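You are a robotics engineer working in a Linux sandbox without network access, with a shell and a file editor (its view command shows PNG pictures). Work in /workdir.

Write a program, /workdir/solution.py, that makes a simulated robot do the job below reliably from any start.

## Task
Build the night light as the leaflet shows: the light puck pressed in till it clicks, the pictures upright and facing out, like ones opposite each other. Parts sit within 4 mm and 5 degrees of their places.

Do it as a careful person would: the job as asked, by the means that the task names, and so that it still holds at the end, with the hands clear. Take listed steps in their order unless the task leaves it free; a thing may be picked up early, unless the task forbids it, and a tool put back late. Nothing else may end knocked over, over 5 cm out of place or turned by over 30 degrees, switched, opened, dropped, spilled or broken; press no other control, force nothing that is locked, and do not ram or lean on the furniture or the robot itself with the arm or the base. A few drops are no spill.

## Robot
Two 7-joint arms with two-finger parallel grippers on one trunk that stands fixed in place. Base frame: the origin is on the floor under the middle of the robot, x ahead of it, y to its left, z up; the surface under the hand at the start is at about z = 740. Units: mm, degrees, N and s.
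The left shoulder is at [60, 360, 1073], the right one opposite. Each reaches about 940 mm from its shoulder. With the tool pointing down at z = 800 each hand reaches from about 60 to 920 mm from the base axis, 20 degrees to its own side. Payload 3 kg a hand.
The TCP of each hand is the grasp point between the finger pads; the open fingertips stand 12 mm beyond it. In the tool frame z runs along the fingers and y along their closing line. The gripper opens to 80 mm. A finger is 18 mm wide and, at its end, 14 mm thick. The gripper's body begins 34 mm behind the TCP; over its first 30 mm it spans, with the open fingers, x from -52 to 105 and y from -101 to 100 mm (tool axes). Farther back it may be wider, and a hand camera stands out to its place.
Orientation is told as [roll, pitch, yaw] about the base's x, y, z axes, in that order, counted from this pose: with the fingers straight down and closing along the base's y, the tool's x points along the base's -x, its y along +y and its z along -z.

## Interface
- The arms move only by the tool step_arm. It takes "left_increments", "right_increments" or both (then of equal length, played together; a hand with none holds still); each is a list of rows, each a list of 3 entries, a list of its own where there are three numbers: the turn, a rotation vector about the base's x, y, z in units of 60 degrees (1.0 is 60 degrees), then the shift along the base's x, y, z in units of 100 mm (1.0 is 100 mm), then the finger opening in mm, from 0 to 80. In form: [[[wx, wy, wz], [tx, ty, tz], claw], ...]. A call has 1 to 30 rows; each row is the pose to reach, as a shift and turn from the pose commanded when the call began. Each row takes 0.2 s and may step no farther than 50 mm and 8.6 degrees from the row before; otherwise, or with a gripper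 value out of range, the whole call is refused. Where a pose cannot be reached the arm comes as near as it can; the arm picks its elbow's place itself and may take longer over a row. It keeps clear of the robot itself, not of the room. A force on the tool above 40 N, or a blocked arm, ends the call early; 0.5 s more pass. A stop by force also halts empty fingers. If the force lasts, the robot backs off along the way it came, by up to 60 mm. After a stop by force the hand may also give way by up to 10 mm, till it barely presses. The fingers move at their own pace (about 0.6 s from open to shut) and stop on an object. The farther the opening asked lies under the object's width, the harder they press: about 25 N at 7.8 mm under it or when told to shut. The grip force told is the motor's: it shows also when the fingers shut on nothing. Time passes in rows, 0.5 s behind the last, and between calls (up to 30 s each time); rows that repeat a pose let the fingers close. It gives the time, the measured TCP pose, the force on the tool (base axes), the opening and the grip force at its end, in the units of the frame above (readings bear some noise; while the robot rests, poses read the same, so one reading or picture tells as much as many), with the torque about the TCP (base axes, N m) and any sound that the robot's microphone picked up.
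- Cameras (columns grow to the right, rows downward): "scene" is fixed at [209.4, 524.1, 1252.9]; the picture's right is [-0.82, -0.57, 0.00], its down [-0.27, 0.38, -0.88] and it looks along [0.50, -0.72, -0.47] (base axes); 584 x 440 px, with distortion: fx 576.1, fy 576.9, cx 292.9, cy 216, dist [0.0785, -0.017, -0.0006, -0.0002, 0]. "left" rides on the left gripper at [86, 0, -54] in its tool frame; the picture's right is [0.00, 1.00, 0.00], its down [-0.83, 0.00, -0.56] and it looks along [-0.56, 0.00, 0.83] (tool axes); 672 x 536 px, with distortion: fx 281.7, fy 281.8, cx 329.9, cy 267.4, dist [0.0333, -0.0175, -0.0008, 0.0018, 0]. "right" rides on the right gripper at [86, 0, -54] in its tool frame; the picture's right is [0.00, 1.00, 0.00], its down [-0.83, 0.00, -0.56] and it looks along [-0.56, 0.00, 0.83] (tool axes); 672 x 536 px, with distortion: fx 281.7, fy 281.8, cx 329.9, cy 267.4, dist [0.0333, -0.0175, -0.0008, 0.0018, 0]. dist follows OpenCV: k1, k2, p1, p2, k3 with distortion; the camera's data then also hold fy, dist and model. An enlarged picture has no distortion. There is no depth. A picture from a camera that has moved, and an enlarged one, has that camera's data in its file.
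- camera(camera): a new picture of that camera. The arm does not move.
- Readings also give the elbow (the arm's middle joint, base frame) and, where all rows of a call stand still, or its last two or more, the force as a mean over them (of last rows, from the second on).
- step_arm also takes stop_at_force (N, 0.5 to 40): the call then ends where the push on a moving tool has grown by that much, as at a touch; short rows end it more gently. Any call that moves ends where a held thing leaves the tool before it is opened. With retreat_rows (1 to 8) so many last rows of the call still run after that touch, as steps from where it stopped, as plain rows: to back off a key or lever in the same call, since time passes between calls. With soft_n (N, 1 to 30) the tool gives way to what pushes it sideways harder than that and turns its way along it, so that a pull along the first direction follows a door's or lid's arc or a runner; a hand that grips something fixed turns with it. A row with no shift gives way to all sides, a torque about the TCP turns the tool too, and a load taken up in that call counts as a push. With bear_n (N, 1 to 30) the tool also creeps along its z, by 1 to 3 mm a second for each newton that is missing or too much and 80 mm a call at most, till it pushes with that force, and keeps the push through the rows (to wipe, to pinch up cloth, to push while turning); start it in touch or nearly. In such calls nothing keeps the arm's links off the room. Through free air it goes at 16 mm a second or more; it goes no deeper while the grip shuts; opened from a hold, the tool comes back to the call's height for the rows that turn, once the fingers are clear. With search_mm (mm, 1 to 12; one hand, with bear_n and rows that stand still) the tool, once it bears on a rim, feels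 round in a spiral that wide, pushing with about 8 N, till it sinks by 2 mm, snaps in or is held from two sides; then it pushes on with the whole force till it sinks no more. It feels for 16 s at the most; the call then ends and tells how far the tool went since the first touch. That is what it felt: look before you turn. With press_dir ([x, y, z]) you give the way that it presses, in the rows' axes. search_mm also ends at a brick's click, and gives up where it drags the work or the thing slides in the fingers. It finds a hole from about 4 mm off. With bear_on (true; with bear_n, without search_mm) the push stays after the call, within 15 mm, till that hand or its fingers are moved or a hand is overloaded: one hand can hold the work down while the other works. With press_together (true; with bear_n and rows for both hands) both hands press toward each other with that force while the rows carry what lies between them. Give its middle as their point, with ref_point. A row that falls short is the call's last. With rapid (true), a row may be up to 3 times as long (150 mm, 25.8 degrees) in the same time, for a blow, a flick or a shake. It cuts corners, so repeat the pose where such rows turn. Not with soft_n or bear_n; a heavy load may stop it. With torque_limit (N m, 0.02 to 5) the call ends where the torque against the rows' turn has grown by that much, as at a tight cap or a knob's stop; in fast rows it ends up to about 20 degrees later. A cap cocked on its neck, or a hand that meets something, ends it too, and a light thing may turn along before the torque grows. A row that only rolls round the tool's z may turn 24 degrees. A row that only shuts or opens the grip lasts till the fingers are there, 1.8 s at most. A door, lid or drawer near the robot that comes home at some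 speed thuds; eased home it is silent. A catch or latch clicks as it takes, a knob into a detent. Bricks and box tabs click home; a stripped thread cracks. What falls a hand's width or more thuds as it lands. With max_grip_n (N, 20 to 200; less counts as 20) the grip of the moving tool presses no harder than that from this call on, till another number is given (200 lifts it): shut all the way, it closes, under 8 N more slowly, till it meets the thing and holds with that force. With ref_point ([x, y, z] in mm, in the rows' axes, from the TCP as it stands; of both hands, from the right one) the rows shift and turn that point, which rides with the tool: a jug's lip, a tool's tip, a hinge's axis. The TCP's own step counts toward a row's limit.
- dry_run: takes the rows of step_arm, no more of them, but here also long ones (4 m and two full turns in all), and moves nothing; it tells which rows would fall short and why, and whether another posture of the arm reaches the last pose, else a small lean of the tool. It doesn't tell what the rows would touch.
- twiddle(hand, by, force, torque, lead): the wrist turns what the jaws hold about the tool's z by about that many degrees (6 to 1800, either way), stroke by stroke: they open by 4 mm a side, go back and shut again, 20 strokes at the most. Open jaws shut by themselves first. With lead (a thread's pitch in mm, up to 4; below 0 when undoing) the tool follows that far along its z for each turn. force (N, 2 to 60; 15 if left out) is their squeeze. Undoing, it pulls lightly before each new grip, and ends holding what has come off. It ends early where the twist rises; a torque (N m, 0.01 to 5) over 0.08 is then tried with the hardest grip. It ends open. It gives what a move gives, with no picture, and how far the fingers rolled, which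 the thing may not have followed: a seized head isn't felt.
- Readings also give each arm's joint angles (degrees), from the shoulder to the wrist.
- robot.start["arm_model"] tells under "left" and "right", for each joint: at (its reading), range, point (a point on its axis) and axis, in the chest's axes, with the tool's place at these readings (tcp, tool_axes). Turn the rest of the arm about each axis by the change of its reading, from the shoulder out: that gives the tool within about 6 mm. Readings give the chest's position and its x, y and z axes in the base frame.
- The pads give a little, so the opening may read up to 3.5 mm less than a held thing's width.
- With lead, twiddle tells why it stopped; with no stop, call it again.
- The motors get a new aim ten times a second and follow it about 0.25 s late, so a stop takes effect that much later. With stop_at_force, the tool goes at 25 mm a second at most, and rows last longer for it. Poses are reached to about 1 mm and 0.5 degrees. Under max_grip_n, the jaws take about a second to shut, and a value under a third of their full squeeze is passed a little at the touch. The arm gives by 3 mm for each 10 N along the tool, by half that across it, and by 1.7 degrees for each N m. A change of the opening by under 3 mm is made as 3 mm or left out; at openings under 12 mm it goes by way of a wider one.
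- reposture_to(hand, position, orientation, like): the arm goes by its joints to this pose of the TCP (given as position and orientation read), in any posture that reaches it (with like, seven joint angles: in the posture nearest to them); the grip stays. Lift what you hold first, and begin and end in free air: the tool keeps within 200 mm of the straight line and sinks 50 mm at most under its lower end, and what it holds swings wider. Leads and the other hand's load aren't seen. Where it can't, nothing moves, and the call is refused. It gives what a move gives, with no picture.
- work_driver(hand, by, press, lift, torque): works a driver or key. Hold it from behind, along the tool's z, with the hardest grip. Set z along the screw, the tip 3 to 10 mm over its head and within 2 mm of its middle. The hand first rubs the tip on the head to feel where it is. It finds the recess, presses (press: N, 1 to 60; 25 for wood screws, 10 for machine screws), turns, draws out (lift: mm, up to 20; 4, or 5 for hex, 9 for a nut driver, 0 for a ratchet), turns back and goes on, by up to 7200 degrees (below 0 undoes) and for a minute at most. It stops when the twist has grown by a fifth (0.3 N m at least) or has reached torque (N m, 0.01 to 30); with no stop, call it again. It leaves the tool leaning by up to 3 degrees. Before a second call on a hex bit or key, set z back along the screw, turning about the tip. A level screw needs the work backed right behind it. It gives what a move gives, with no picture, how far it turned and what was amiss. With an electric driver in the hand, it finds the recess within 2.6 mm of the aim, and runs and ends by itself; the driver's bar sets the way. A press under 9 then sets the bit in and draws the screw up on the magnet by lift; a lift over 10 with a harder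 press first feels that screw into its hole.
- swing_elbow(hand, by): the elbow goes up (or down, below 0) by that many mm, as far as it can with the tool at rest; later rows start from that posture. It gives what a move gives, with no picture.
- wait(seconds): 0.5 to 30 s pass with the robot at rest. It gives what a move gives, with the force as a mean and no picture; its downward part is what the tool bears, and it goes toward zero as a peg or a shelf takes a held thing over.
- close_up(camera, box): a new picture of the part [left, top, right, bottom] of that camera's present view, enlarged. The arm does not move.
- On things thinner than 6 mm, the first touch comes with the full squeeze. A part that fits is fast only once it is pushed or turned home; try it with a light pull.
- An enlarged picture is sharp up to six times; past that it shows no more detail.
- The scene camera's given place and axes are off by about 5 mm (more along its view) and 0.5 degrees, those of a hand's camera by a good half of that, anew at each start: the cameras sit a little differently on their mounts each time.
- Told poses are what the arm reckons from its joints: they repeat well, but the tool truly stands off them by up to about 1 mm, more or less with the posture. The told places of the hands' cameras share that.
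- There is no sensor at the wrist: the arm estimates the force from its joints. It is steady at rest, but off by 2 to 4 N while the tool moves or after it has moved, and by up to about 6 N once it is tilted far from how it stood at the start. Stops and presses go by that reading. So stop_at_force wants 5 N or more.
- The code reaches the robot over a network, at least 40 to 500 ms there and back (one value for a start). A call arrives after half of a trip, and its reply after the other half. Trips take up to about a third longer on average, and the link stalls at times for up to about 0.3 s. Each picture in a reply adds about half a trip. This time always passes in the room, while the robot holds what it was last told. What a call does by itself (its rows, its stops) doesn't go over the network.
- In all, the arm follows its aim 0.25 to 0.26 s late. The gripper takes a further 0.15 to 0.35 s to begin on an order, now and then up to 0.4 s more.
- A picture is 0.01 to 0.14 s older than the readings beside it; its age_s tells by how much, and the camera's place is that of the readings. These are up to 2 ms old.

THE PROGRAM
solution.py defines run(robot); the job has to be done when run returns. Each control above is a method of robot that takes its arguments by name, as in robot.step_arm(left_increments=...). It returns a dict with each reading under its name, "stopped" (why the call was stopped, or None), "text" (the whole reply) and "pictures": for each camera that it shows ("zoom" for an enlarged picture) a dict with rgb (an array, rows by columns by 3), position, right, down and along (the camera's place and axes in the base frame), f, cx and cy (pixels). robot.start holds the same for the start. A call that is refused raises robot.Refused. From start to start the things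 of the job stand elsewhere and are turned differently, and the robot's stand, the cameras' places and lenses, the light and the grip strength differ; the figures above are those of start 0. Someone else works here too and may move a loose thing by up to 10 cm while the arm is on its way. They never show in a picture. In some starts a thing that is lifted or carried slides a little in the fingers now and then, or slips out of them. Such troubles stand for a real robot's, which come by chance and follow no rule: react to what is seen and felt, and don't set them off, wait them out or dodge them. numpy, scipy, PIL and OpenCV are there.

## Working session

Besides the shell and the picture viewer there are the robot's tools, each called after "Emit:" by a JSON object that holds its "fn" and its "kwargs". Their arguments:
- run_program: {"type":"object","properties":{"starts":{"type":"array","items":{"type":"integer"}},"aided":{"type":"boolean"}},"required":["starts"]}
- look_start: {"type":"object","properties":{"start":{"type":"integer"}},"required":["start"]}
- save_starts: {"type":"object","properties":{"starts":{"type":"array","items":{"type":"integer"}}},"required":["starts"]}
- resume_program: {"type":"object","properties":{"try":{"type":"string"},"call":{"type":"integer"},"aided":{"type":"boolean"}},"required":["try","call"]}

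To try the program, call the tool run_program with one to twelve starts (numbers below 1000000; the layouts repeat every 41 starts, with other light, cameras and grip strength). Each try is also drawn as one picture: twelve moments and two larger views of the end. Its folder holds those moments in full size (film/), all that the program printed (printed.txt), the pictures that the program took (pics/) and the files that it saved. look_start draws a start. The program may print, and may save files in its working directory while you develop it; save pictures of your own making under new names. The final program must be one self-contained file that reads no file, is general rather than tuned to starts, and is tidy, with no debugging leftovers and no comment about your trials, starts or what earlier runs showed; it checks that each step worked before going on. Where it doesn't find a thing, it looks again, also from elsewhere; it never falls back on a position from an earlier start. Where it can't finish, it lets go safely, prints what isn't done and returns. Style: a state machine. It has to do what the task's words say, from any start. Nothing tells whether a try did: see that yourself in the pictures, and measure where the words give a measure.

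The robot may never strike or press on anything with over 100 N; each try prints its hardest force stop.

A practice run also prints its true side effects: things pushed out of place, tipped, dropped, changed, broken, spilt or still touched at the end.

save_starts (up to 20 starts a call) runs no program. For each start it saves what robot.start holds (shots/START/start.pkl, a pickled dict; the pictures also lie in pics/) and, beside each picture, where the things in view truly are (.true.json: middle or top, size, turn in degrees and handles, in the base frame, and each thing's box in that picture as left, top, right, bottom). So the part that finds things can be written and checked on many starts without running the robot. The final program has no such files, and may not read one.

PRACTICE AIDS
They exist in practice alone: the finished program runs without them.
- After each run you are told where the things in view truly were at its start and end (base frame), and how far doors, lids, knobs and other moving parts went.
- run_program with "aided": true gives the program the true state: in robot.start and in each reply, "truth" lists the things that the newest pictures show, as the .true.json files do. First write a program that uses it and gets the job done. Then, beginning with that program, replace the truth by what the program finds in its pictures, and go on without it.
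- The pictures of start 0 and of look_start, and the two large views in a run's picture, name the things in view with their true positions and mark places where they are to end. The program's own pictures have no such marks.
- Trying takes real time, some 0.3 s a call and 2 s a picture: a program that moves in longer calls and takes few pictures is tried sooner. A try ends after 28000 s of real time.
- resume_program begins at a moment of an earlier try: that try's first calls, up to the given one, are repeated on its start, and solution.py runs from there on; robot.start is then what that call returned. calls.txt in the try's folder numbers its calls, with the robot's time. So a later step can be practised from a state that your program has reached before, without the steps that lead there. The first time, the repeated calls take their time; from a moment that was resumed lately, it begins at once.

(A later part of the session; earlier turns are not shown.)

View /workdir/pics/m.png

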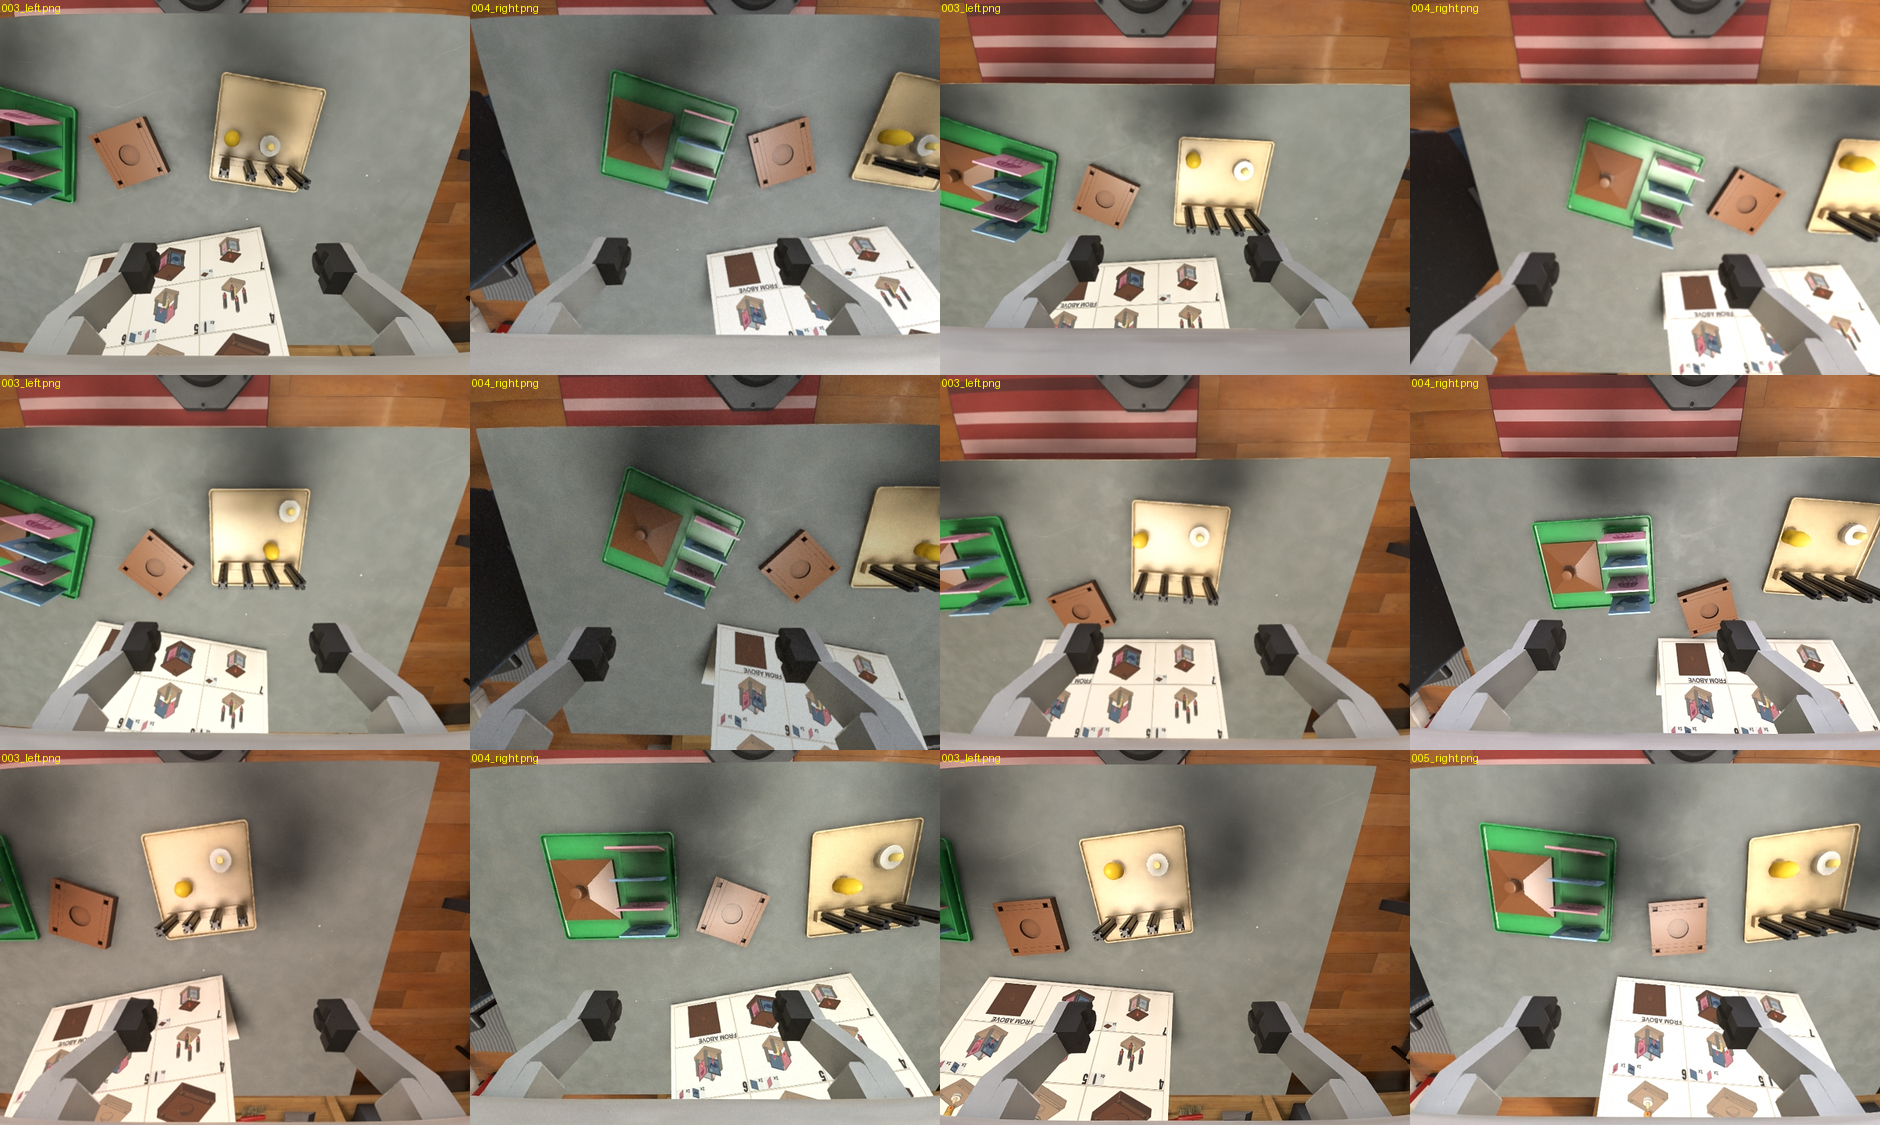

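```bash
cd /workdir; cat > dev/data.py <<'EOF'
import pickle,glob,numpy as np,cv2
RUNS=sorted(glob.glob('/workdir/runs/00[78]_start*'),key=lambda s:int(s.split('start')[1]))
def load(r): return pickle.load(open(r+'/log.pkl','rb'))
def th(T,n): return [t for t in T if n in t['name']]
def proj(pic,P):
    P=np.atleast_2d(np.array(P,float))
    A=np.array([pic['right'],pic['down'],pic['along']])
    K=np.array([[pic['f'],0,pic['cx']],[0,pic.get('fy',pic['f']),pic['cy']],[0,0,1]])
    return cv2.projectPoints((P-pic['position'])@A.T,np.zeros(3),np.zeros(3),K,np.array(pic.get('dist',np.zeros(5)),float))[0][:,0]
def Rz(a):
    a=np.radians(a);return np.array([[np.cos(a),-np.sin(a),0],[np.sin(a),np.cos(a),0],[0,0,1]])
EOF
cat > dev/c1.py <<'EOF'
from data import *
from scipy.spatial.transform import Rotation as Rot
np.set_printoptions(precision=2,suppress=True,linewidth=200)
N=np.array([[0,1,0],[-.8267,0,-.5627],[-.5627,0,.8267]])
off={}
for r in RUNS:
    log,T=load(r)
    s=r.split('start')[1]+' '
    for e in log[:2]:
        p=e['pic'];A=np.array([p['right'],p['down'],p['along']])
        s+=f"{e['R'].T@(p['position']-e['p'])} {Rot.from_matrix(A@e['R']@N.T).as_rotvec(degrees=True)} {p['cx']} {p['cy']} | "
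    print(s)
    for tray,names in (('beige',['post']),('green',['panel','roof'])):
        t=th(T,tray)[0]
        for n in names:
            L=sorted([tuple((Rz(t['yaw']+90).T@(np.array(q['centre'])-t['centre']))[:2])+(q['yaw']-t['yaw'],q['name'][0]=='w') for q in th(T,n)],key=lambda c:c[n=='post'])
            off.setdefault(n,[]).append(L)
for n in off: print(n,np.mean(off[n],0).tolist().__repr__()[:0],np.mean(off[n],0).ravel(),np.std(off[n],0).ravel())
print()
for r in RUNS:
    log,T=load(r)
    for e in log[:2]:
        p=e['pic'];im=cv2.blur(p['rgb'].astype(np.float32),(3,3))
        def col(t,o):
            u,v=proj(p,np.array(t['centre'])+Rz(t['yaw']+90)@np.array(o))[0]
            return im[int(np.clip(round(v),0,535)),int(np.clip(round(u),0,671))]
        b=th(T,'base')[0]
        tab=np.median([col(b,Rz(-b['yaw']-90)@[-100-10*k,j*10,-10]) for k in range(4) for j in range(-3,4)],0)
        cs=dict(base=col(b,[32,0,10]))
        if e['side']=='left': cs.update(beige=col(th(T,'beige')[0],[-80,0,-5]),dif=col(th(T,'diff')[0],[0,0,0]),puck=col(th(T,'puck')[0],[-13,0,1]),led=col(th(T,'puck')[0],[0,0,17]),post=col(th(T,'post')[1],[0,0,30]))
        else: cs.update(green=col(th(T,'green')[0],[-80,-50,-7]),roof=col(th(T,'roof')[0],[0,35,0]),pink=col(th(T,'jelly')[0],[0,0,38]),blue=col(th(T,'whale')[0],[0,0,38]))
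        def f(c):
            c=c/tab;return f"{c.mean():.2f},{np.log(c[0]/c[1]):.2f},{np.log(c[2]/c[1]):.2f}"
        if int(r.split('start')[1]) in (0,2,4,7,9,12,15,19): print(r.split('start')[1],tab.round(),' '.join(k+' '+f(c) for k,c in cs.items()))
EOF
cd dev; python3 c1.py
```

```text
0 [ 85.41   0.47 -53.48] [0.02 0.07 0.16] 329.9 267.4 | [ 86.64  -0.9  -53.29] [0.13 0.02 0.12] 329.9 267.4 | 
1 [ 85.62  -0.98 -54.45] [-0.07  0.02  0.09] 329.9 267.4 | [ 85.64   0.74 -52.92] [ 0.02 -0.06 -0.04] 329.9 267.4 | 
2 [ 85.49  -0.37 -53.85] [0.   0.14 0.19] 329.9 267.4 | [ 85.18   0.49 -52.85] [-0.15  0.09  0.02] 329.9 267.4 | 
3 [ 86.87   1.   -53.75] [-0.    0.06  0.09] 329.9 267.4 | [ 85.44  -1.19 -53.53] [-0.12 -0.17 -0.16] 329.9 267.4 | 
4 [ 85.71   0.51 -53.77] [-0.33  0.17  0.12] 329.9 267.4 | [ 86.49  -0.27 -52.87] [-0.02 -0.02 -0.09] 329.9 267.4 | 
5 [ 84.62   0.91 -53.95] [-0.06  0.16  0.14] 329.9 267.4 | [ 85.93   0.67 -51.97] [-0.18  0.03  0.04] 329.9 267.4 | 
6 [ 85.69   0.55 -53.96] [ 0.03  0.15 -0.09] 329.9 267.4 | [ 86.17  -0.13 -52.57] [-0.01  0.14 -0.06] 329.9 267.4 | 
7 [ 85.11   0.42 -54.53] [-0.06 -0.04  0.04] 329.9 267.4 | [ 86.38   0.13 -52.49] [-0.09 -0.11  0.03] 329.9 267.4 | 
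8 [ 85.14   0.88 -53.36] [-0.05 -0.01  0.05] 329.9 267.4 | [ 86.52  -0.74 -53.22] [ 0.   -0.12 -0.07] 329.9 267.4 | 
9 [ 87.03   0.02 -54.29] [-0.09 -0.05  0.07] 329.9 267.4 | [ 85.24  -0.27 -52.88] [-0.07 -0.04  0.02] 329.9 267.4 | 
10 [ 85.9   -1.63 -54.  ] [0.05 0.   0.03] 329.9 267.4 | [ 85.68   0.41 -53.26] [-0.06  0.02  0.02] 329.9 267.4 | 
12 [ 84.95   1.25 -52.67] [-0.17 -0.14  0.17] 329.9 267.4 | [ 86.57  -0.05 -52.84] [-0.09 -0.14  0.18] 329.9 267.4 | 
13 [ 86.42  -0.79 -54.23] [-0.22  0.1  -0.02] 329.9 267.4 | [ 85.91  -0.01 -52.74] [-0.02  0.05  0.03] 329.9 267.4 | 
15 [ 86.25  -0.42 -54.25] [ 0.06 -0.09  0.04] 329.9 267.4 | [ 85.55   0.2  -52.94] [ 0.1  -0.2   0.02] 329.9 267.4 | 
17 [ 85.67  -0.69 -54.28] [0.16 0.19 0.08] 329.9 267.4 | [ 85.48   0.78 -52.9 ] [-0.01  0.02  0.01] 329.9 267.4 | 
18 [ 85.84  -1.31 -53.11] [ 0.06 -0.05  0.09] 329.9 267.4 | [ 85.41   0.91 -53.03] [ 0.2  -0.11 -0.02] 329.9 267.4 | 
19 [ 85.59   1.4  -54.07] [-0.31 -0.01  0.05] 329.9 267.4 | [ 86.03  -0.91 -53.1 ] [-0.19 -0.23  0.05] 329.9 267.4 | 
post  [ 55.14 -65.93   0.     0.    54.97 -21.92   0.     0.    54.92  22.1    0.     0.    54.92  66.01   0.     0.  ] [0.41 0.39 0.   0.   0.36 0.26 0.   0.   0.27 0.44 0.   0.   0.31 0.32 0.   0.  ]
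panel  [-68.9   65.98   0.     0.   -22.92  65.77   0.     1.    23.    65.85   0.     0.    69.13  65.72   0.     1.  ] [0.44 0.4  0.   0.   0.44 0.42 0.   0.   0.4  0.41 0.   0.   0.42 0.49 0.   0.  ]
roof  [  0.17 -52.13   0.     0.  ] [0.43 0.33 0.   0.  ]

0 [147. 148. 139.] base 0.82,0.38,-0.27 beige 0.86,0.16,-0.27 dif 0.88,0.22,-1.40 puck 1.20,0.04,-0.01 led 0.98,0.12,-0.35 post 0.19,0.08,-0.06
0 [139. 141. 138.] base 1.14,0.21,-0.09 green 0.35,-0.60,-0.48 roof 0.44,0.35,-0.18 pink 1.31,0.01,-0.01 blue 1.12,-0.07,0.04
2 [162. 161. 147.] base 1.06,0.27,-0.14 beige 0.99,0.15,-0.22 dif 0.70,0.23,-1.46 puck 1.41,0.04,-0.02 led 1.44,0.01,-0.23 post 0.49,0.09,0.02
2 [164. 157. 146.] base 0.94,0.33,-0.23 green 0.65,-0.54,-0.42 roof 0.61,0.40,-0.28 pink 1.53,-0.08,-0.03 blue 1.48,-0.11,0.05
4 [153. 154. 143.] base 0.95,0.29,-0.18 beige 1.45,0.11,-0.18 dif 1.06,0.20,-1.35 puck 1.66,0.01,0.04 led 1.58,0.01,-0.13 post 0.49,0.06,0.01
4 [181. 177. 165.] base 0.85,0.35,-0.27 green 0.77,-0.44,-0.35 roof 0.74,0.37,-0.28 pink 0.66,0.28,0.16 blue 0.60,-0.25,0.19
7 [160. 160. 148.] base 1.00,0.27,-0.16 beige 0.87,0.15,-0.24 dif 1.03,0.21,-1.41 puck 1.35,0.04,-0.00 led 1.15,0.13,-0.48 post 0.41,0.20,-0.35
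7 [125. 128. 122.] base 0.88,0.33,-0.24 green 0.39,-0.57,-0.47 roof 0.70,0.34,-0.20 pink 0.87,0.21,0.11 blue 0.63,-0.35,0.19
9 [142. 140. 132.] base 0.81,0.39,-0.29 beige 1.61,0.04,-0.08 dif 1.30,0.10,-0.88 puck 1.65,0.02,0.01 led 1.67,-0.00,-0.12 post 0.22,0.19,-0.15
9 [163. 160. 149.] base 1.03,0.24,-0.12 green 0.81,-0.78,-0.53 roof 1.16,0.18,-0.07 pink 1.34,0.03,0.07 blue 1.27,-0.14,0.12
12 [116. 107.  97.] base 0.85,0.46,-0.35 beige 2.02,0.06,-0.14 dif 1.57,0.13,-1.15 puck 2.08,0.03,0.01 led 1.94,0.05,-0.31 post 0.81,0.10,-0.02
12 [120. 121. 111.] base 1.67,0.15,-0.02 green 1.04,-0.80,-0.53 roof 1.69,0.15,-0.02 pink 0.91,-0.30,-0.29 blue 1.26,-0.37,-0.07
15 [147. 142. 133.] base 0.87,0.34,-0.24 beige 0.78,0.18,-0.25 dif 0.71,0.23,-1.55 puck 0.91,0.04,-0.03 led 0.92,0.13,-0.51 post 0.47,0.05,0.01
15 [152. 153. 144.] base 0.97,0.29,-0.18 green 0.44,-0.61,-0.47 roof 0.31,0.40,-0.27 pink 0.42,0.31,0.11 blue 0.59,-0.31,0.19
19 [122. 119. 108.] base 0.96,0.42,-0.32 beige 1.94,0.04,-0.15 dif 1.44,0.17,-1.34 puck 1.98,0.03,0.00 led 1.84,0.07,-0.29 post 0.39,0.18,-0.18
19 [142. 142. 132.] base 1.31,0.23,-0.09 green 0.93,-0.78,-0.52 roof 1.59,0.15,-0.02 pink 1.14,0.07,-0.08 blue 1.42,-0.12,0.10
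```

```bash
mkdir -p /workdir/src; cd /workdir/src; cat > 10_geometry.py <<'EOF'
import itertools
import math

import cv2
import numpy as np
from scipy import ndimage
from scipy.spatial import ConvexHull
from scipy.spatial.transform import Rotation

# ---------------------------------------------------------------------------
# Poses (4 x 4 matrices; millimetres and degrees)
# ---------------------------------------------------------------------------

UP = np.array([0.0, 0.0, 1.0])


def pose(position=(0, 0, 0), turn=(0, 0, 0)):
    """The pose with this position and rotation vector."""
    matrix = np.eye(4)
    matrix[:3, :3] = Rotation.from_rotvec(np.array(turn, float), degrees=True).as_matrix()
    matrix[:3, 3] = position
    return matrix


def upright(position, yaw=0.0):
    return pose(position, (0, 0, yaw))


def inverse(frame):
    return np.linalg.inv(frame)


def place(frame, points):
    return np.asarray(points, float) @ frame[:3, :3].T + frame[:3, 3]


def shifted(frame, shift):
    """The frame moved along the robot's axes."""
    return pose(shift) @ frame


def turn_between(start, end):
    return Rotation.from_matrix(end[:3, :3] @ start[:3, :3].T).as_rotvec(degrees=True)


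def distance(one, other):
    return float(np.linalg.norm(one[:3, 3] - other[:3, 3]))


def angle(one, other):
    return float(np.linalg.norm(turn_between(one, other)))


def between(start, end, share):
    frame = pose(turn=share * turn_between(start, end)) @ start
    frame[:3, 3] = start[:3, 3] + share * (end[:3, 3] - start[:3, 3])
    return frame


def bearing(vector):
    return math.degrees(math.atan2(vector[1], vector[0]))


def yaw_of(frame):
    return bearing(frame[:3, 0])


def lean_of(frame):
    return math.degrees(math.acos(np.clip(frame[2, 2], -1, 1)))


def wrap(degrees, period=360.0):
    return (degrees + period / 2) % period - period / 2


def unit(vectors):
    return vectors / np.maximum(np.linalg.norm(vectors, axis=-1, keepdims=True), 1e-9)


FINGERS_DOWN = pose(turn=(0, 180, 0))


def tool_pose(position, yaw=0.0, pitch=0.0):
    """Fingers down. At yaw 0 the camera is on the robot's side; pitch above 0 raises it."""
    return upright(position, yaw) @ pose(turn=(0, pitch, 0)) @ FINGERS_DOWN


def tool_yaw(tool):
    return wrap(bearing(tool[:3, 1]) - 90)

EOF
cat > 20_shapes.py <<'EOF'

# ---------------------------------------------------------------------------
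# Shapes: unions of convex solids, for fitting to pictures and for clearance
# ---------------------------------------------------------------------------

def box(x, y, z):
    """Corners of a box; each argument is a range, or a half width about zero."""
    spans = [span if np.ndim(span) else (-span, span) for span in (x, y, z)]
    return np.array(list(itertools.product(*spans)), float)


def ring(radius, z, count=36):
    turns = np.arange(count) * 2 * np.pi / count
    return np.column_stack([radius * np.cos(turns), radius * np.sin(turns), np.full(count, z)])


def lathe(*profile):
    return np.vstack([ring(radius, z) for radius, z in profile])


def square(x, y, half, z):
    return np.array([(x + i * half, y + j * half, z) for i, j in ((1, 1), (-1, 1), (-1, -1), (1, -1))])


class Shape:
    """Convex solids given by their corners, and closed rims drawn on their top."""

    def __init__(self, *solids, rims=(), colour=None, pitch=1.5):
        self.colour = colour
        self.solids = solids
        self.corners = np.vstack(solids)
        self.planes = []
        lines = []
        for corners in solids:
            hull = ConvexHull(corners)
            self.planes.append(np.unique(hull.equations.round(5), axis=0))
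            normals = hull.equations[:, :3]
            for face, k in itertools.product(range(len(normals)), range(3)):
                other = hull.neighbors[face, k]
                if face < other and normals[face] @ normals[other] < 0.99999:
                    ends = corners[np.delete(hull.simplices[face], k)]
                    lines.append((*ends, normals[face], normals[other], normals[face] @ normals[other] < 0.8))
        for rim in rims:
            lines += [(a, b, UP, UP, True) for a, b in zip(rim, np.roll(rim, 1, axis=0))]
        samples = []
        for a, b, first, second, sharp in lines:
            count = max(1, int(np.linalg.norm(b - a) / pitch))
            samples += [(a + (b - a) * (k + 0.5) / count, unit(b - a), first, second, sharp) for k in range(count)]
        self.points, self.along, self.first, self.second, self.sharp = map(np.array, zip(*samples))

    def hides(self, eye, points, margin):
        """Which points the shape, grown by the margin, hides from the eye (all in its own frame)."""
        hidden = np.zeros(len(points), bool)
        for planes in self.planes:
            outside = planes[:, :3] @ eye + planes[:, 3] - margin
            rate = (points - eye) @ planes[:, :3].T
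            rate[np.abs(rate) < 1e-9] = 1e-9
            crossing = -outside / rate
            enter = np.where(rate < 0, crossing, 0).max(axis=1)
            leave = np.where(rate > 0, crossing, 1).min(axis=1)
            hidden |= np.maximum(enter, 0) < np.minimum(leave, 1)
        return hidden

    def gap(self, points):
        """How far the points (in its own frame) stay outside the shape, at the least."""
        return min((points @ planes[:, :3].T + planes[:, 3]).max(axis=1).min() for planes in self.planes)


QUARTERS = ((1, 1), (1, -1), (-1, 1), (-1, -1))

TABLE_Z = 740.0
TRAY_FLOOR = 4.0
BASE_TOP, RECESS_DEPTH, HOLE_OFFSET = 20.0, 6.0, 44.0
POST_LENGTH, TENON_LENGTH = 85.0, 13.0
PANEL_HEIGHT = 83.0
PUCK_TOP = 18.0

# A part's frame is at the middle of its foot, z up; a post's foot is its shoulder.
# A panel's picture looks along its -x.
BASE = Shape(box(56, 56, (0, BASE_TOP)), colour="brown", pitch=1.2,
             rims=[ring(20.6, BASE_TOP, 72)] + [square(i * HOLE_OFFSET, j * HOLE_OFFSET, 4.6, BASE_TOP) for i, j in QUARTERS])
PUCK = Shape(lathe((19, 0), (20, 1), (20, 17), (19, PUCK_TOP)), lathe((6.5, 10), (6.5, 32), (5, 34)), colour="white")
DIFFUSER = Shape(lathe((13.5, 0), (13.5, 30)), lathe((12.3, 12), (15, 33), (11, 46), (3, 55), (1, 56)), colour="yellow")
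POST = Shape(box(8, 8, (0, POST_LENGTH - 1)), np.vstack([box(4, 4, (1.5 - TENON_LENGTH, 5)), square(0, 0, 3, -TENON_LENGTH)]),
             colour="black", pitch=1.0)
PANEL = Shape(box(1.5, 39, (0, PANEL_HEIGHT)), pitch=1.0)
ROOF = Shape(np.vstack([box(56.5, 56.5, (0, 9)), square(0, 0, 10, 30)]), lathe((10, 35), (10, 47), (8, 49)), colour="brown")


def hand_shape(opening):
    """The gripper, its camera and the wrist, in the tool frame."""
    solids = [box(21, 101, (-105, -34)), box((-55, -20), 26, (-95, -50)), box((68, 105), 14, (-72, -35)),
              np.vstack([box((70, 75), 7, (-68, -56)), box((20, 25), 7, (-100, -84))]), box(46, 46, (-220, -105))]
    for side in (1, -1):
        inner = opening / 2
        solids.append(box(9, side * (inner + np.array([0, 14])), (-7, 12)))
        solids.append(np.vstack([box(9.5, side * (inner + np.array([6, 14])), (-7.5, -7)),
                                 box(11, side * (inner + np.array([12, 26.5])), (-34, -24))]))
    return Shape(*solids, pitch=6.0)

EOF
cat > 30_vision.py <<'EOF'

# ---------------------------------------------------------------------------
# Pictures and the fitting of shapes to them
# ---------------------------------------------------------------------------

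def ramp(values, low, high):
    return np.clip((values - low) / (high - low), 0, 1)


def likeness(colour, rgb):
    """From 0 to 1: how much white-balanced pixels (1 is the table's brightness) have this colour."""
    red, green, blue = np.moveaxis(rgb + 0.03, -1, 0)
    r, b, light = np.log(red / green), np.log(blue / green), rgb.mean(axis=-1)
    if colour == "brown":
        return ramp(r, 0.06, 0.13) * ramp(r + 0.7 * b, 0.0, 0.06) * ramp(b, 0.04, 0.0) * ramp(light, 0.1, 0.2)
    if colour == "beige":
        return ramp(-b, 0.03, 0.07) * ramp(r + 0.7 * b, 0.07, 0.02) * ramp(r, -0.03, 0.0) * ramp(b, -0.8, -0.6)
    if colour == "yellow":
        return ramp(-b, 0.45, 0.7) * ramp(r, -0.05, 0.02) * ramp(r + 0.45 * b, 0.1, 0.0)
    if colour == "white":
        return ramp(b, -0.11, -0.05) * ramp(light, 0.5, 0.8)
    if colour == "green":
        return ramp(-r, 0.06, 0.16) * ramp(-b, 0.02, 0.1)
    if colour == "pink":
        return ramp(r, 0.06, 0.14) * ramp(b, 0.0, 0.05)
    if colour == "blue":
        return ramp(-r, 0.06, 0.16) * ramp(b, 0.02, 0.08)
    if colour == "black":
        return ramp(light, 0.62, 0.42) * ramp(np.abs(r), 0.35, 0.25)
    return np.ones(rgb.shape[:-1])


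class View:
    """A picture with its camera's pose, corrected by the hand's mount, and the things that may hide others."""

    def __init__(self, picture, mount, white, screens=()):
        self.rgb = picture["rgb"].astype(np.float32) / np.float32(white)
        self.told = np.eye(4)
        self.told[:3, :3] = Rotation.from_matrix(np.column_stack([picture[k] for k in ("right", "down", "along")])).as_matrix()
        self.told[:3, 3] = picture["position"]
        self.frame = self.told @ mount
        self.focal = np.array([picture["f"], picture.get("fy", picture["f"])])
        self.centre = np.array([picture["cx"], picture["cy"]])
        self.distortion = np.array(picture.get("dist", np.zeros(5)), float)
        self.screens = list(screens)

    def project(self, points):
        local = place(inverse(self.frame), points)
        flat = local[..., :2] / np.maximum(local[..., 2:], 1.0)
        k1, k2, p1, p2, k3 = self.distortion
        x, y = flat[..., 0], flat[..., 1]
        rr = np.minimum(x * x + y * y, 2.6)
        radial = 1 + rr * (k1 + rr * (k2 + rr * k3))
        bent = np.stack([x * radial + 2 * p1 * x * y + p2 * (rr + 2 * x * x),
                         y * radial + 2 * p2 * x * y + p1 * (rr + 2 * y * y)], axis=-1)
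        return bent * self.focal + self.centre

    def contains(self, pixels, border=3):
        size = np.array(self.rgb.shape[1::-1])
        return ((pixels > border) & (pixels < size - 1 - border)).all(axis=-1)

    def sample(self, pixels):
        pixels = pixels.astype(np.float32)
        return cv2.remap(self.rgb, pixels[..., 0], pixels[..., 1], cv2.INTER_LINEAR, borderMode=cv2.BORDER_REPLICATE)

    def sees(self, points, screens=()):
        seen = self.contains(self.project(points))
        for shape, frame, margin in (*self.screens, *screens):
            into = inverse(frame)
            seen[seen] = ~shape.hides(place(into, self.frame[:3, 3]), place(into, points[seen]), margin)
        return seen


class Edges:
    """The edges of a shape that one view shows, and how strongly the picture changes across each."""

    def __init__(self, view, shape, frame, reach):
        eye = view.frame[:3, 3]
        to_eye = place(inverse(frame), eye) - shape.points
        first, second = (shape.first * to_eye).sum(axis=1) > 0, (shape.second * to_eye).sum(axis=1) > 0
        keep = np.flatnonzero((first != second) | (first & second & shape.sharp))
        keep = keep[view.sees(place(frame, shape.points[keep]), [(shape, frame, -0.05)])]
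        self.index = keep
        self.count = len(keep)
        if not self.count:
            return
        self.outline = (first != second)[keep]
        self.points = place(frame, shape.points[keep])
        pixels = view.project(self.points)
        slope = np.stack([view.project(self.points + 0.1 * axis) - pixels for axis in np.eye(3)], axis=-1) / 0.1
        along = np.einsum("nij,nj->ni", slope, shape.along[keep] @ frame[:3, :3].T)
        self.scale = float(np.median(view.focal[0] / ((self.points - eye) @ view.frame[:3, 2])))
        self.weight = np.minimum(np.linalg.norm(along, axis=1) / self.scale, 1.0)
        along = unit(along)
        across = along[:, ::-1] * (1, -1)
        outward = np.einsum("nij,nj->ni", slope, (shape.first + shape.second)[keep] @ frame[:3, :3].T)
        across *= np.where((across * outward).sum(axis=1) < 0, -1, 1)[:, None]
        self.gradient = np.einsum("ni,nij->nj", across, slope)

        self.steps = np.arange(-int(reach * self.scale) - 5, int(reach * self.scale) + 6)
        line = pixels[:, None] + self.steps[:, None] * across[:, None]
        colours = np.mean([view.sample(line + k * along[:, None]) for k in (-2, -1, 0, 1, 2)], axis=0)
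        self.change = np.linalg.norm(ndimage.gaussian_filter1d(colours, 1.0, axis=1, order=1), axis=2)
        self.response = np.tanh(self.change / (0.012 + 0.04 * colours.mean(axis=2))) ** 2
        if shape.colour:
            like = np.pad(likeness(shape.colour, colours), ((0, 0), (3, 3)), mode="edge")
            leaving = like[:, :-6] * (1 - like[:, 6:])
            self.response *= np.where(self.outline[:, None], 0.4 + 0.6 * leaving, 0.5)
        self.pixels, self.across = pixels, across

    def motion(self, frame):
        """Pixels that each edge moves across itself per mm and per degree, along and about the frame's axes."""
        turning = np.radians(np.cross(self.points - frame[:3, 3], self.gradient))
        return np.hstack([self.gradient @ frame[:3, :3], turning @ frame[:3, :3]])

    def votes(self, offsets, blur):
        response = ndimage.gaussian_filter1d(self.response, max(blur * self.scale, 0.5), axis=1)
        columns = np.clip(np.rint(offsets).astype(int) - self.steps[0], 0, len(self.steps) - 1)
        return self.weight @ np.take_along_axis(response, columns, axis=1)

    def nearest(self, spread):
        """For each edge the offset, in pixels, of the likeliest edge of the picture, and its strength."""
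        change = self.change
        peak = (change[:, 1:-1] >= change[:, :-2]) & (change[:, 1:-1] > change[:, 2:])
        closeness = np.exp(-0.5 * (self.steps[1:-1] / max(spread * self.scale, 1.2)) ** 2)
        merit = peak * self.response[:, 1:-1] * change[:, 1:-1] ** 0.3 * closeness
        rows, best = np.arange(self.count), merit.argmax(axis=1) + 1
        before, top, after = (change[rows, best + k] for k in (-1, 0, 1))
        offset = self.steps[best] + 0.5 * (before - after) / np.minimum(before - 2 * top + after, -1e-9)
        return offset, self.response[rows, best] * (merit.max(axis=1) > 1e-3)


def edges_in(views, shape, frame, reach):
    found = [(view, Edges(view, shape, frame, reach)) for view in views]
    return [(view, edges) for view, edges in found if edges.count > 8]


def search(views, shape, frame, spans, pivot=np.eye(4), steps=17):
    """The best pose on a grid; spans are its half widths along and about the axes of the pivot, set in the shape."""
    spans = np.array(spans, float)
    axes = frame @ pivot
    grid = np.array(list(itertools.product(*[np.linspace(-s, s, steps) if s else [0.0] for s in spans])))
    radius = np.linalg.norm(shape.corners - pivot[:3, 3], axis=1).max()
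    reach = np.linalg.norm(spans[:3]) + radius * math.radians(np.linalg.norm(spans[3:]))
    total = np.zeros(len(grid))
    for _, edges in edges_in(views, shape, frame, reach):
        total += edges.votes(edges.motion(axes) @ grid.T, spans[:3].max() / steps)
    best = grid[total.argmax()] if total.any() else np.zeros(6)
    return axes @ pose(best[:3], best[3:]) @ inverse(pivot)


def refine(views, shape, frame, doubt, pivot=np.eye(4), mount_doubt=None, spreads=(1.0, 0.6, 0.4, 0.3)):
    """Least squares on the edges. The doubt tells how far the pose may be off, along and about the pivot's axes.

    With a mount_doubt the views' common camera mount is corrected as well.
    Returns the pose and the share of its edges that the pictures confirm.
    """
    stiffness = 1 / np.maximum(np.r_[doubt, np.zeros(6) if mount_doubt is None else mount_doubt], 1e-4) ** 2
    moved, support = np.zeros(12), 0.0
    for spread in spreads:
        axes = frame @ pivot
        rows, offsets, weights, lengths, slack = [], [], [], [], []
        for view, edges in edges_in(views, shape, frame, 3 * spread):
            offset, strength = edges.nearest(spread)
            rows.append(np.hstack([edges.motion(axes), -edges.motion(view.frame)]))
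            offsets.append(offset)
            weights.append(np.minimum(2 * strength, 1))
            lengths.append(edges.weight)
            slack.append(np.full(edges.count, max(0.8 * spread * edges.scale, 0.8)))
        if not rows:
            return frame, 0.0
        rows, (offsets, weights, lengths, slack) = np.vstack(rows), map(np.concatenate, (offsets, weights, lengths, slack))
        step = np.zeros(12)
        for _ in range(8):
            misfit = (offsets - rows @ step) / slack
            trust = weights * lengths / (1 + misfit ** 2) ** 2 / slack ** 2
            step = np.linalg.solve(rows.T * trust @ rows + np.diag(stiffness), rows.T * trust @ offsets - stiffness * moved)
        moved += step
        frame = axes @ pose(step[:3], step[3:6]) @ inverse(pivot)
        for view in views:
            view.frame = view.frame @ pose(step[6:9], step[9:])
        support = float(lengths @ ((weights > 0.25) & (np.abs(misfit) < 2)) / lengths.sum())
    return frame, support

EOF
cat > ../dev/lib.py <<'EOF'
import glob
for _f in sorted(glob.glob('/workdir/src/[1-4]*.py')): exec(compile(open(_f).read(),_f,'exec'))
from data import RUNS,load,th
np.set_printoptions(precision=2,suppress=True,linewidth=200)
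def tp(t,dz=0,yoff=90):
    c=t['centre'];return upright([c[0],c[1],t['foot_top_z'][0]+dz],t['yaw']+yoff)
def toolof(e):
    T=np.eye(4);T[:3,:3]=e['R'];T[:3,3]=e['p'];return T
def draw(view,items,scale=1):
    im=np.clip(view.rgb*150,0,255).astype(np.uint8)
    im=cv2.resize(im,None,fx=scale,fy=scale,interpolation=cv2.INTER_CUBIC)
    for shape,frame in items:
        e=Edges(view,shape,frame,1)
        if e.count:
            for p in e.pixels: 
                q=np.rint((p+.5)*scale-.5).astype(int); im[q[1],q[0]]=(255,0,0);im[q[1],min(q[0]+1,im.shape[1]-1)]=(0,255,0)
    return im
def sheet(ims,name,cols=3):
    h=max(i.shape[0] for i in ims);w=max(i.shape[1] for i in ims)
    W=np.zeros((h*((len(ims)+cols-1)//cols),w*cols,3),np.uint8)
    for k,i in enumerate(ims): W[h*(k//cols):h*(k//cols)+i.shape[0],w*(k%cols):w*(k%cols)+i.shape[1]]=i
    cv2.imwrite('/workdir/pics/'+name,W[...,::-1])
def white_of(pic):
    rgb=pic['rgb'][60:330:3,::3].reshape(-1,3).astype(float)+1
    c=np.log(rgb[:,[0,2]]/rgb[:,1:2]); ok=(rgb.mean(1)>50)&(rgb.max(1)<230)
    m=np.array([0,-.06])
    for w in (.15,.08,.05,.04): k=ok&(np.linalg.norm(c-m,axis=1)<w); m=np.median(c[k],0)
    return np.median(rgb[k,1])*np.exp([m[0],0,m[1]])
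EOF
cat > ../dev/c2.py <<'EOF'
from lib import *
import time,pickle
out={}
for r in RUNS:
    log,T=load(r)
    for side in ('left','right'):
        t0=time.time()
        sv=[e for e in log if e['tag']=='survey' and e['side']==side][0]
        white=white_of(sv['pic'])
        es=[e for e in log if e['tag']=='cal' and e['side']==side]
        views=[View(e['pic'],np.eye(4),white,[(hand_shape(e['opening']),toolof(e),6)]) for e in es]
        B=tp(th(T,'base')[0])
        sup=[]
        for v in views:
            f=search([v],BASE,B,[8,8,0,0,0,2]); f,s=refine([v],BASE,f,[3,3,4,.3,.3,2],spreads=(1.5,1,.6,.4)); sup.append(s)
            v.frame=B@inverse(f)@v.frame; v.seen=f
        # common mount from the single fits
        from scipy.optimize import least_squares
        pts=box(56,56,(20,20.1))
        def res(x):
            M=pose(x[:3],x[3:6]);Bx=B@pose(x[6:9],[0,0,x[9]])
            return np.concatenate([(place(v.told@M@inverse(v.told)@v.seen,pts)-place(Bx,pts)).ravel() for v in views]+[x[:3]/10,x[3:6],x[8:9]*10])
        x=least_squares(res,np.zeros(10)).x
        M=pose(x[:3],x[3:6])
        for v in views: v.frame=v.told@M
        f,s=refine(views,BASE,B@pose(x[6:9],[0,0,x[9]]),[3,3,.01,.01,.01,2],mount_doubt=[3,3,3,.3,.3,.3])
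        M=inverse(views[0].told)@views[0].frame
        per=[(inverse(f)@refine([v],BASE,f,[3,3,0,0,0,2])[0])[:2,3] for v in views]
        print(r.split('start')[1],side,'M',M[:3,3],turn_between(np.eye(4),M),'err',f[:3,3]-B[:3,3],round(s,2),np.array(sup),np.array(per).ravel(),round(time.time()-t0,1))
        out[r,side]=(M,white,f)
        if r==RUNS[0] and side=='right': sheet([draw(v,[(BASE,f)]) for v in views],'m.png')
pickle.dump(out,open('cal.pkl','wb'))
EOF
cd ../dev; python3 c2.py
```

```text
0 left M [-0.  0. -0.] [-0.  0.  0.] err [0. 0. 0.] 0.0 [0. 0. 0. 0. 0.] [0. 0. 0. 0. 0. 0. 0. 0. 0. 0.] 0.3
0 right M [ 0.  0. -0.] [-0. -0. -0.] err [0. 0. 0.] 0.0 [0. 0. 0. 0. 0.] [0. 0. 0. 0. 0. 0. 0. 0. 0. 0.] 0.2
1 left M [0. 0. 0.] [0. 0. 0.] err [0. 0. 0.] 0.0 [0. 0. 0. 0. 0.] [0. 0. 0. 0. 0. 0. 0. 0. 0. 0.] 0.2
1 right M [-0.  0.  0.] [-0.  0.  0.] err [0. 0. 0.] 0.0 [0. 0. 0. 0. 0.] [0. 0. 0. 0. 0. 0. 0. 0. 0. 0.] 0.2
2 left M [ 0. -0.  0.] [-0.  0.  0.] err [0. 0. 0.] 0.0 [0. 0. 0. 0. 0.] [-0.  0. -0.  0. -0.  0. -0.  0. -0.  0.] 0.2
2 right M [ 0. -0. -0.] [ 0.  0. -0.] err [0. 0. 0.] 0.0 [0. 0. 0. 0. 0.] [-0.  0. -0.  0. -0.  0. -0.  0. -0.  0.] 0.2
3 left M [ 0.  0. -0.] [ 0.  0. -0.] err [0. 0. 0.] 0.0 [0. 0. 0. 0. 0.] [-0.  0. -0.  0. -0.  0. -0.  0. -0.  0.] 0.2
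3 right M [-0.  0. -0.] [ 0.  0. -0.] err [0. 0. 0.] 0.0 [0. 0. 0. 0. 0.] [-0.  0. -0.  0. -0.  0. -0.  0. -0.  0.] 0.2
4 left M [-0.  0.  0.] [ 0. -0. -0.] err [0. 0. 0.] 0.0 [0. 0. 0. 0. 0.] [ 0. -0.  0. -0.  0. -0.  0. -0.  0. -0.] 0.2
4 right M [ 0.  0. -0.] [ 0.  0. -0.] err [0. 0. 0.] 0.0 [0. 0. 0. 0. 0.] [ 0. -0.  0. -0.  0. -0.  0. -0.  0. -0.] 0.2
5 left M [0. 0. 0.] [-0.  0. -0.] err [0. 0. 0.] 0.0 [0. 0. 0. 0. 0.] [0. 0. 0. 0. 0. 0. 0. 0. 0. 0.] 0.2
5 right M [-0.  0. -0.] [-0. -0.  0.] err [0. 0. 0.] 0.0 [0. 0. 0. 0. 0.] [0. 0. 0. 0. 0. 0. 0. 0. 0. 0.] 0.2
6 left M [0. 0. 0.] [ 0. -0. -0.] err [0. 0. 0.] 0.0 [0. 0. 0. 0. 0.] [0. 0. 0. 0. 0. 0. 0. 0. 0. 0.] 0.2
6 right M [ 0.  0. -0.] [ 0. -0.  0.] err [0. 0. 0.] 0.0 [0. 0. 0. 0. 0.] [0. 0. 0. 0. 0. 0. 0. 0. 0. 0.] 0.2
7 left M [ 0. -0.  0.] [-0.  0.  0.] err [0. 0. 0.] 0.0 [0. 0. 0. 0. 0.] [0. 0. 0. 0. 0. 0. 0. 0. 0. 0.] 0.2
7 right M [-0.  0. -0.] [-0.  0.  0.] err [0. 0. 0.] 0.0 [0. 0. 0. 0. 0.] [0. 0. 0. 0. 0. 0. 0. 0. 0. 0.] 0.2
8 left M [-0.  0.  0.] [0. 0. 0.] err [0. 0. 0.] 0.0 [0. 0. 0. 0. 0.] [0. 0. 0. 0. 0. 0. 0. 0. 0. 0.] 0.2
8 right M [ 0. -0.  0.] [ 0.  0. -0.] err [0. 0. 0.] 0.0 [0. 0. 0. 0. 0.] [0. 0. 0. 0. 0. 0. 0. 0. 0. 0.] 0.2
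9 left M [0. 0. 0.] [ 0.  0. -0.] err [0. 0. 0.] 0.0 [0. 0. 0. 0. 0.] [0. 0. 0. 0. 0. 0. 0. 0. 0. 0.] 0.2
9 right M [-0.  0.  0.] [ 0.  0. -0.] err [0. 0. 0.] 0.0 [0. 0. 0. 0. 0.] [0. 0. 0. 0. 0. 0. 0. 0. 0. 0.] 0.2
10 left M [0. 0. 0.] [ 0. -0.  0.] err [0. 0. 0.] 0.0 [0. 0. 0. 0. 0.] [-0.  0. -0.  0. -0.  0. -0.  0. -0.  0.] 0.2
10 right M [0. 0. 0.] [ 0.  0. -0.] err [0. 0. 0.] 0.0 [0. 0. 0. 0. 0.] [-0.  0. -0.  0. -0.  0. -0.  0. -0.  0.] 0.2
12 left M [ 0.  0. -0.] [ 0. -0. -0.] err [0. 0. 0.] 0.0 [0. 0. 0. 0. 0.] [0. 0. 0. 0. 0. 0. 0. 0. 0. 0.] 0.2
12 right M [0. 0. 0.] [-0.  0. -0.] err [0. 0. 0.] 0.0 [0. 0. 0. 0. 0.] [0. 0. 0. 0. 0. 0. 0. 0. 0. 0.] 0.2
13 left M [ 0.  0. -0.] [-0. -0.  0.] err [0. 0. 0.] 0.0 [0. 0. 0. 0. 0.] [0. 0. 0. 0. 0. 0. 0. 0. 0. 0.] 0.2
13 right M [0. 0. 0.] [0. 0. 0.] err [0. 0. 0.] 0.0 [0. 0. 0. 0. 0.] [0. 0. 0. 0. 0. 0. 0. 0. 0. 0.] 0.2
15 left M [-0. -0. -0.] [-0.  0.  0.] err [0. 0. 0.] 0.0 [0. 0. 0. 0. 0.] [0. 0. 0. 0. 0. 0. 0. 0. 0. 0.] 0.2
15 right M [ 0.  0. -0.] [0. 0. 0.] err [0. 0. 0.] 0.0 [0. 0. 0. 0. 0.] [0. 0. 0. 0. 0. 0. 0. 0. 0. 0.] 0.2
17 left M [0. 0. 0.] [ 0.  0. -0.] err [0. 0. 0.] 0.0 [0. 0. 0. 0. 0.] [ 0. -0.  0. -0.  0. -0.  0. -0.  0. -0.] 0.2
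17 right M [ 0. -0.  0.] [ 0. -0. -0.] err [0. 0. 0.] 0.0 [0. 0. 0. 0. 0.] [ 0. -0.  0. -0.  0. -0.  0. -0.  0. -0.] 0.2
18 left M [ 0.  0. -0.] [ 0. -0.  0.] err [0. 0. 0.] 0.0 [0. 0. 0. 0. 0.] [0. 0. 0. 0. 0. 0. 0. 0. 0. 0.] 0.1
18 right M [-0.  0. -0.] [ 0.  0. -0.] err [0. 0. 0.] 0.0 [0. 0. 0. 0. 0.] [0. 0. 0. 0. 0. 0. 0. 0. 0. 0.] 0.1
19 left M [-0.  0.  0.] [0. 0. 0.] err [0. 0. 0.] 0.0 [0. 0. 0. 0. 0.] [0. 0. 0. 0. 0. 0. 0. 0. 0. 0.] 0.2
19 right M [-0.  0.  0.] [ 0. -0. -0.] err [0. 0. 0.] 0.0 [0. 0. 0. 0. 0.] [0. 0. 0. 0. 0. 0. 0. 0. 0. 0.] 0.2
```

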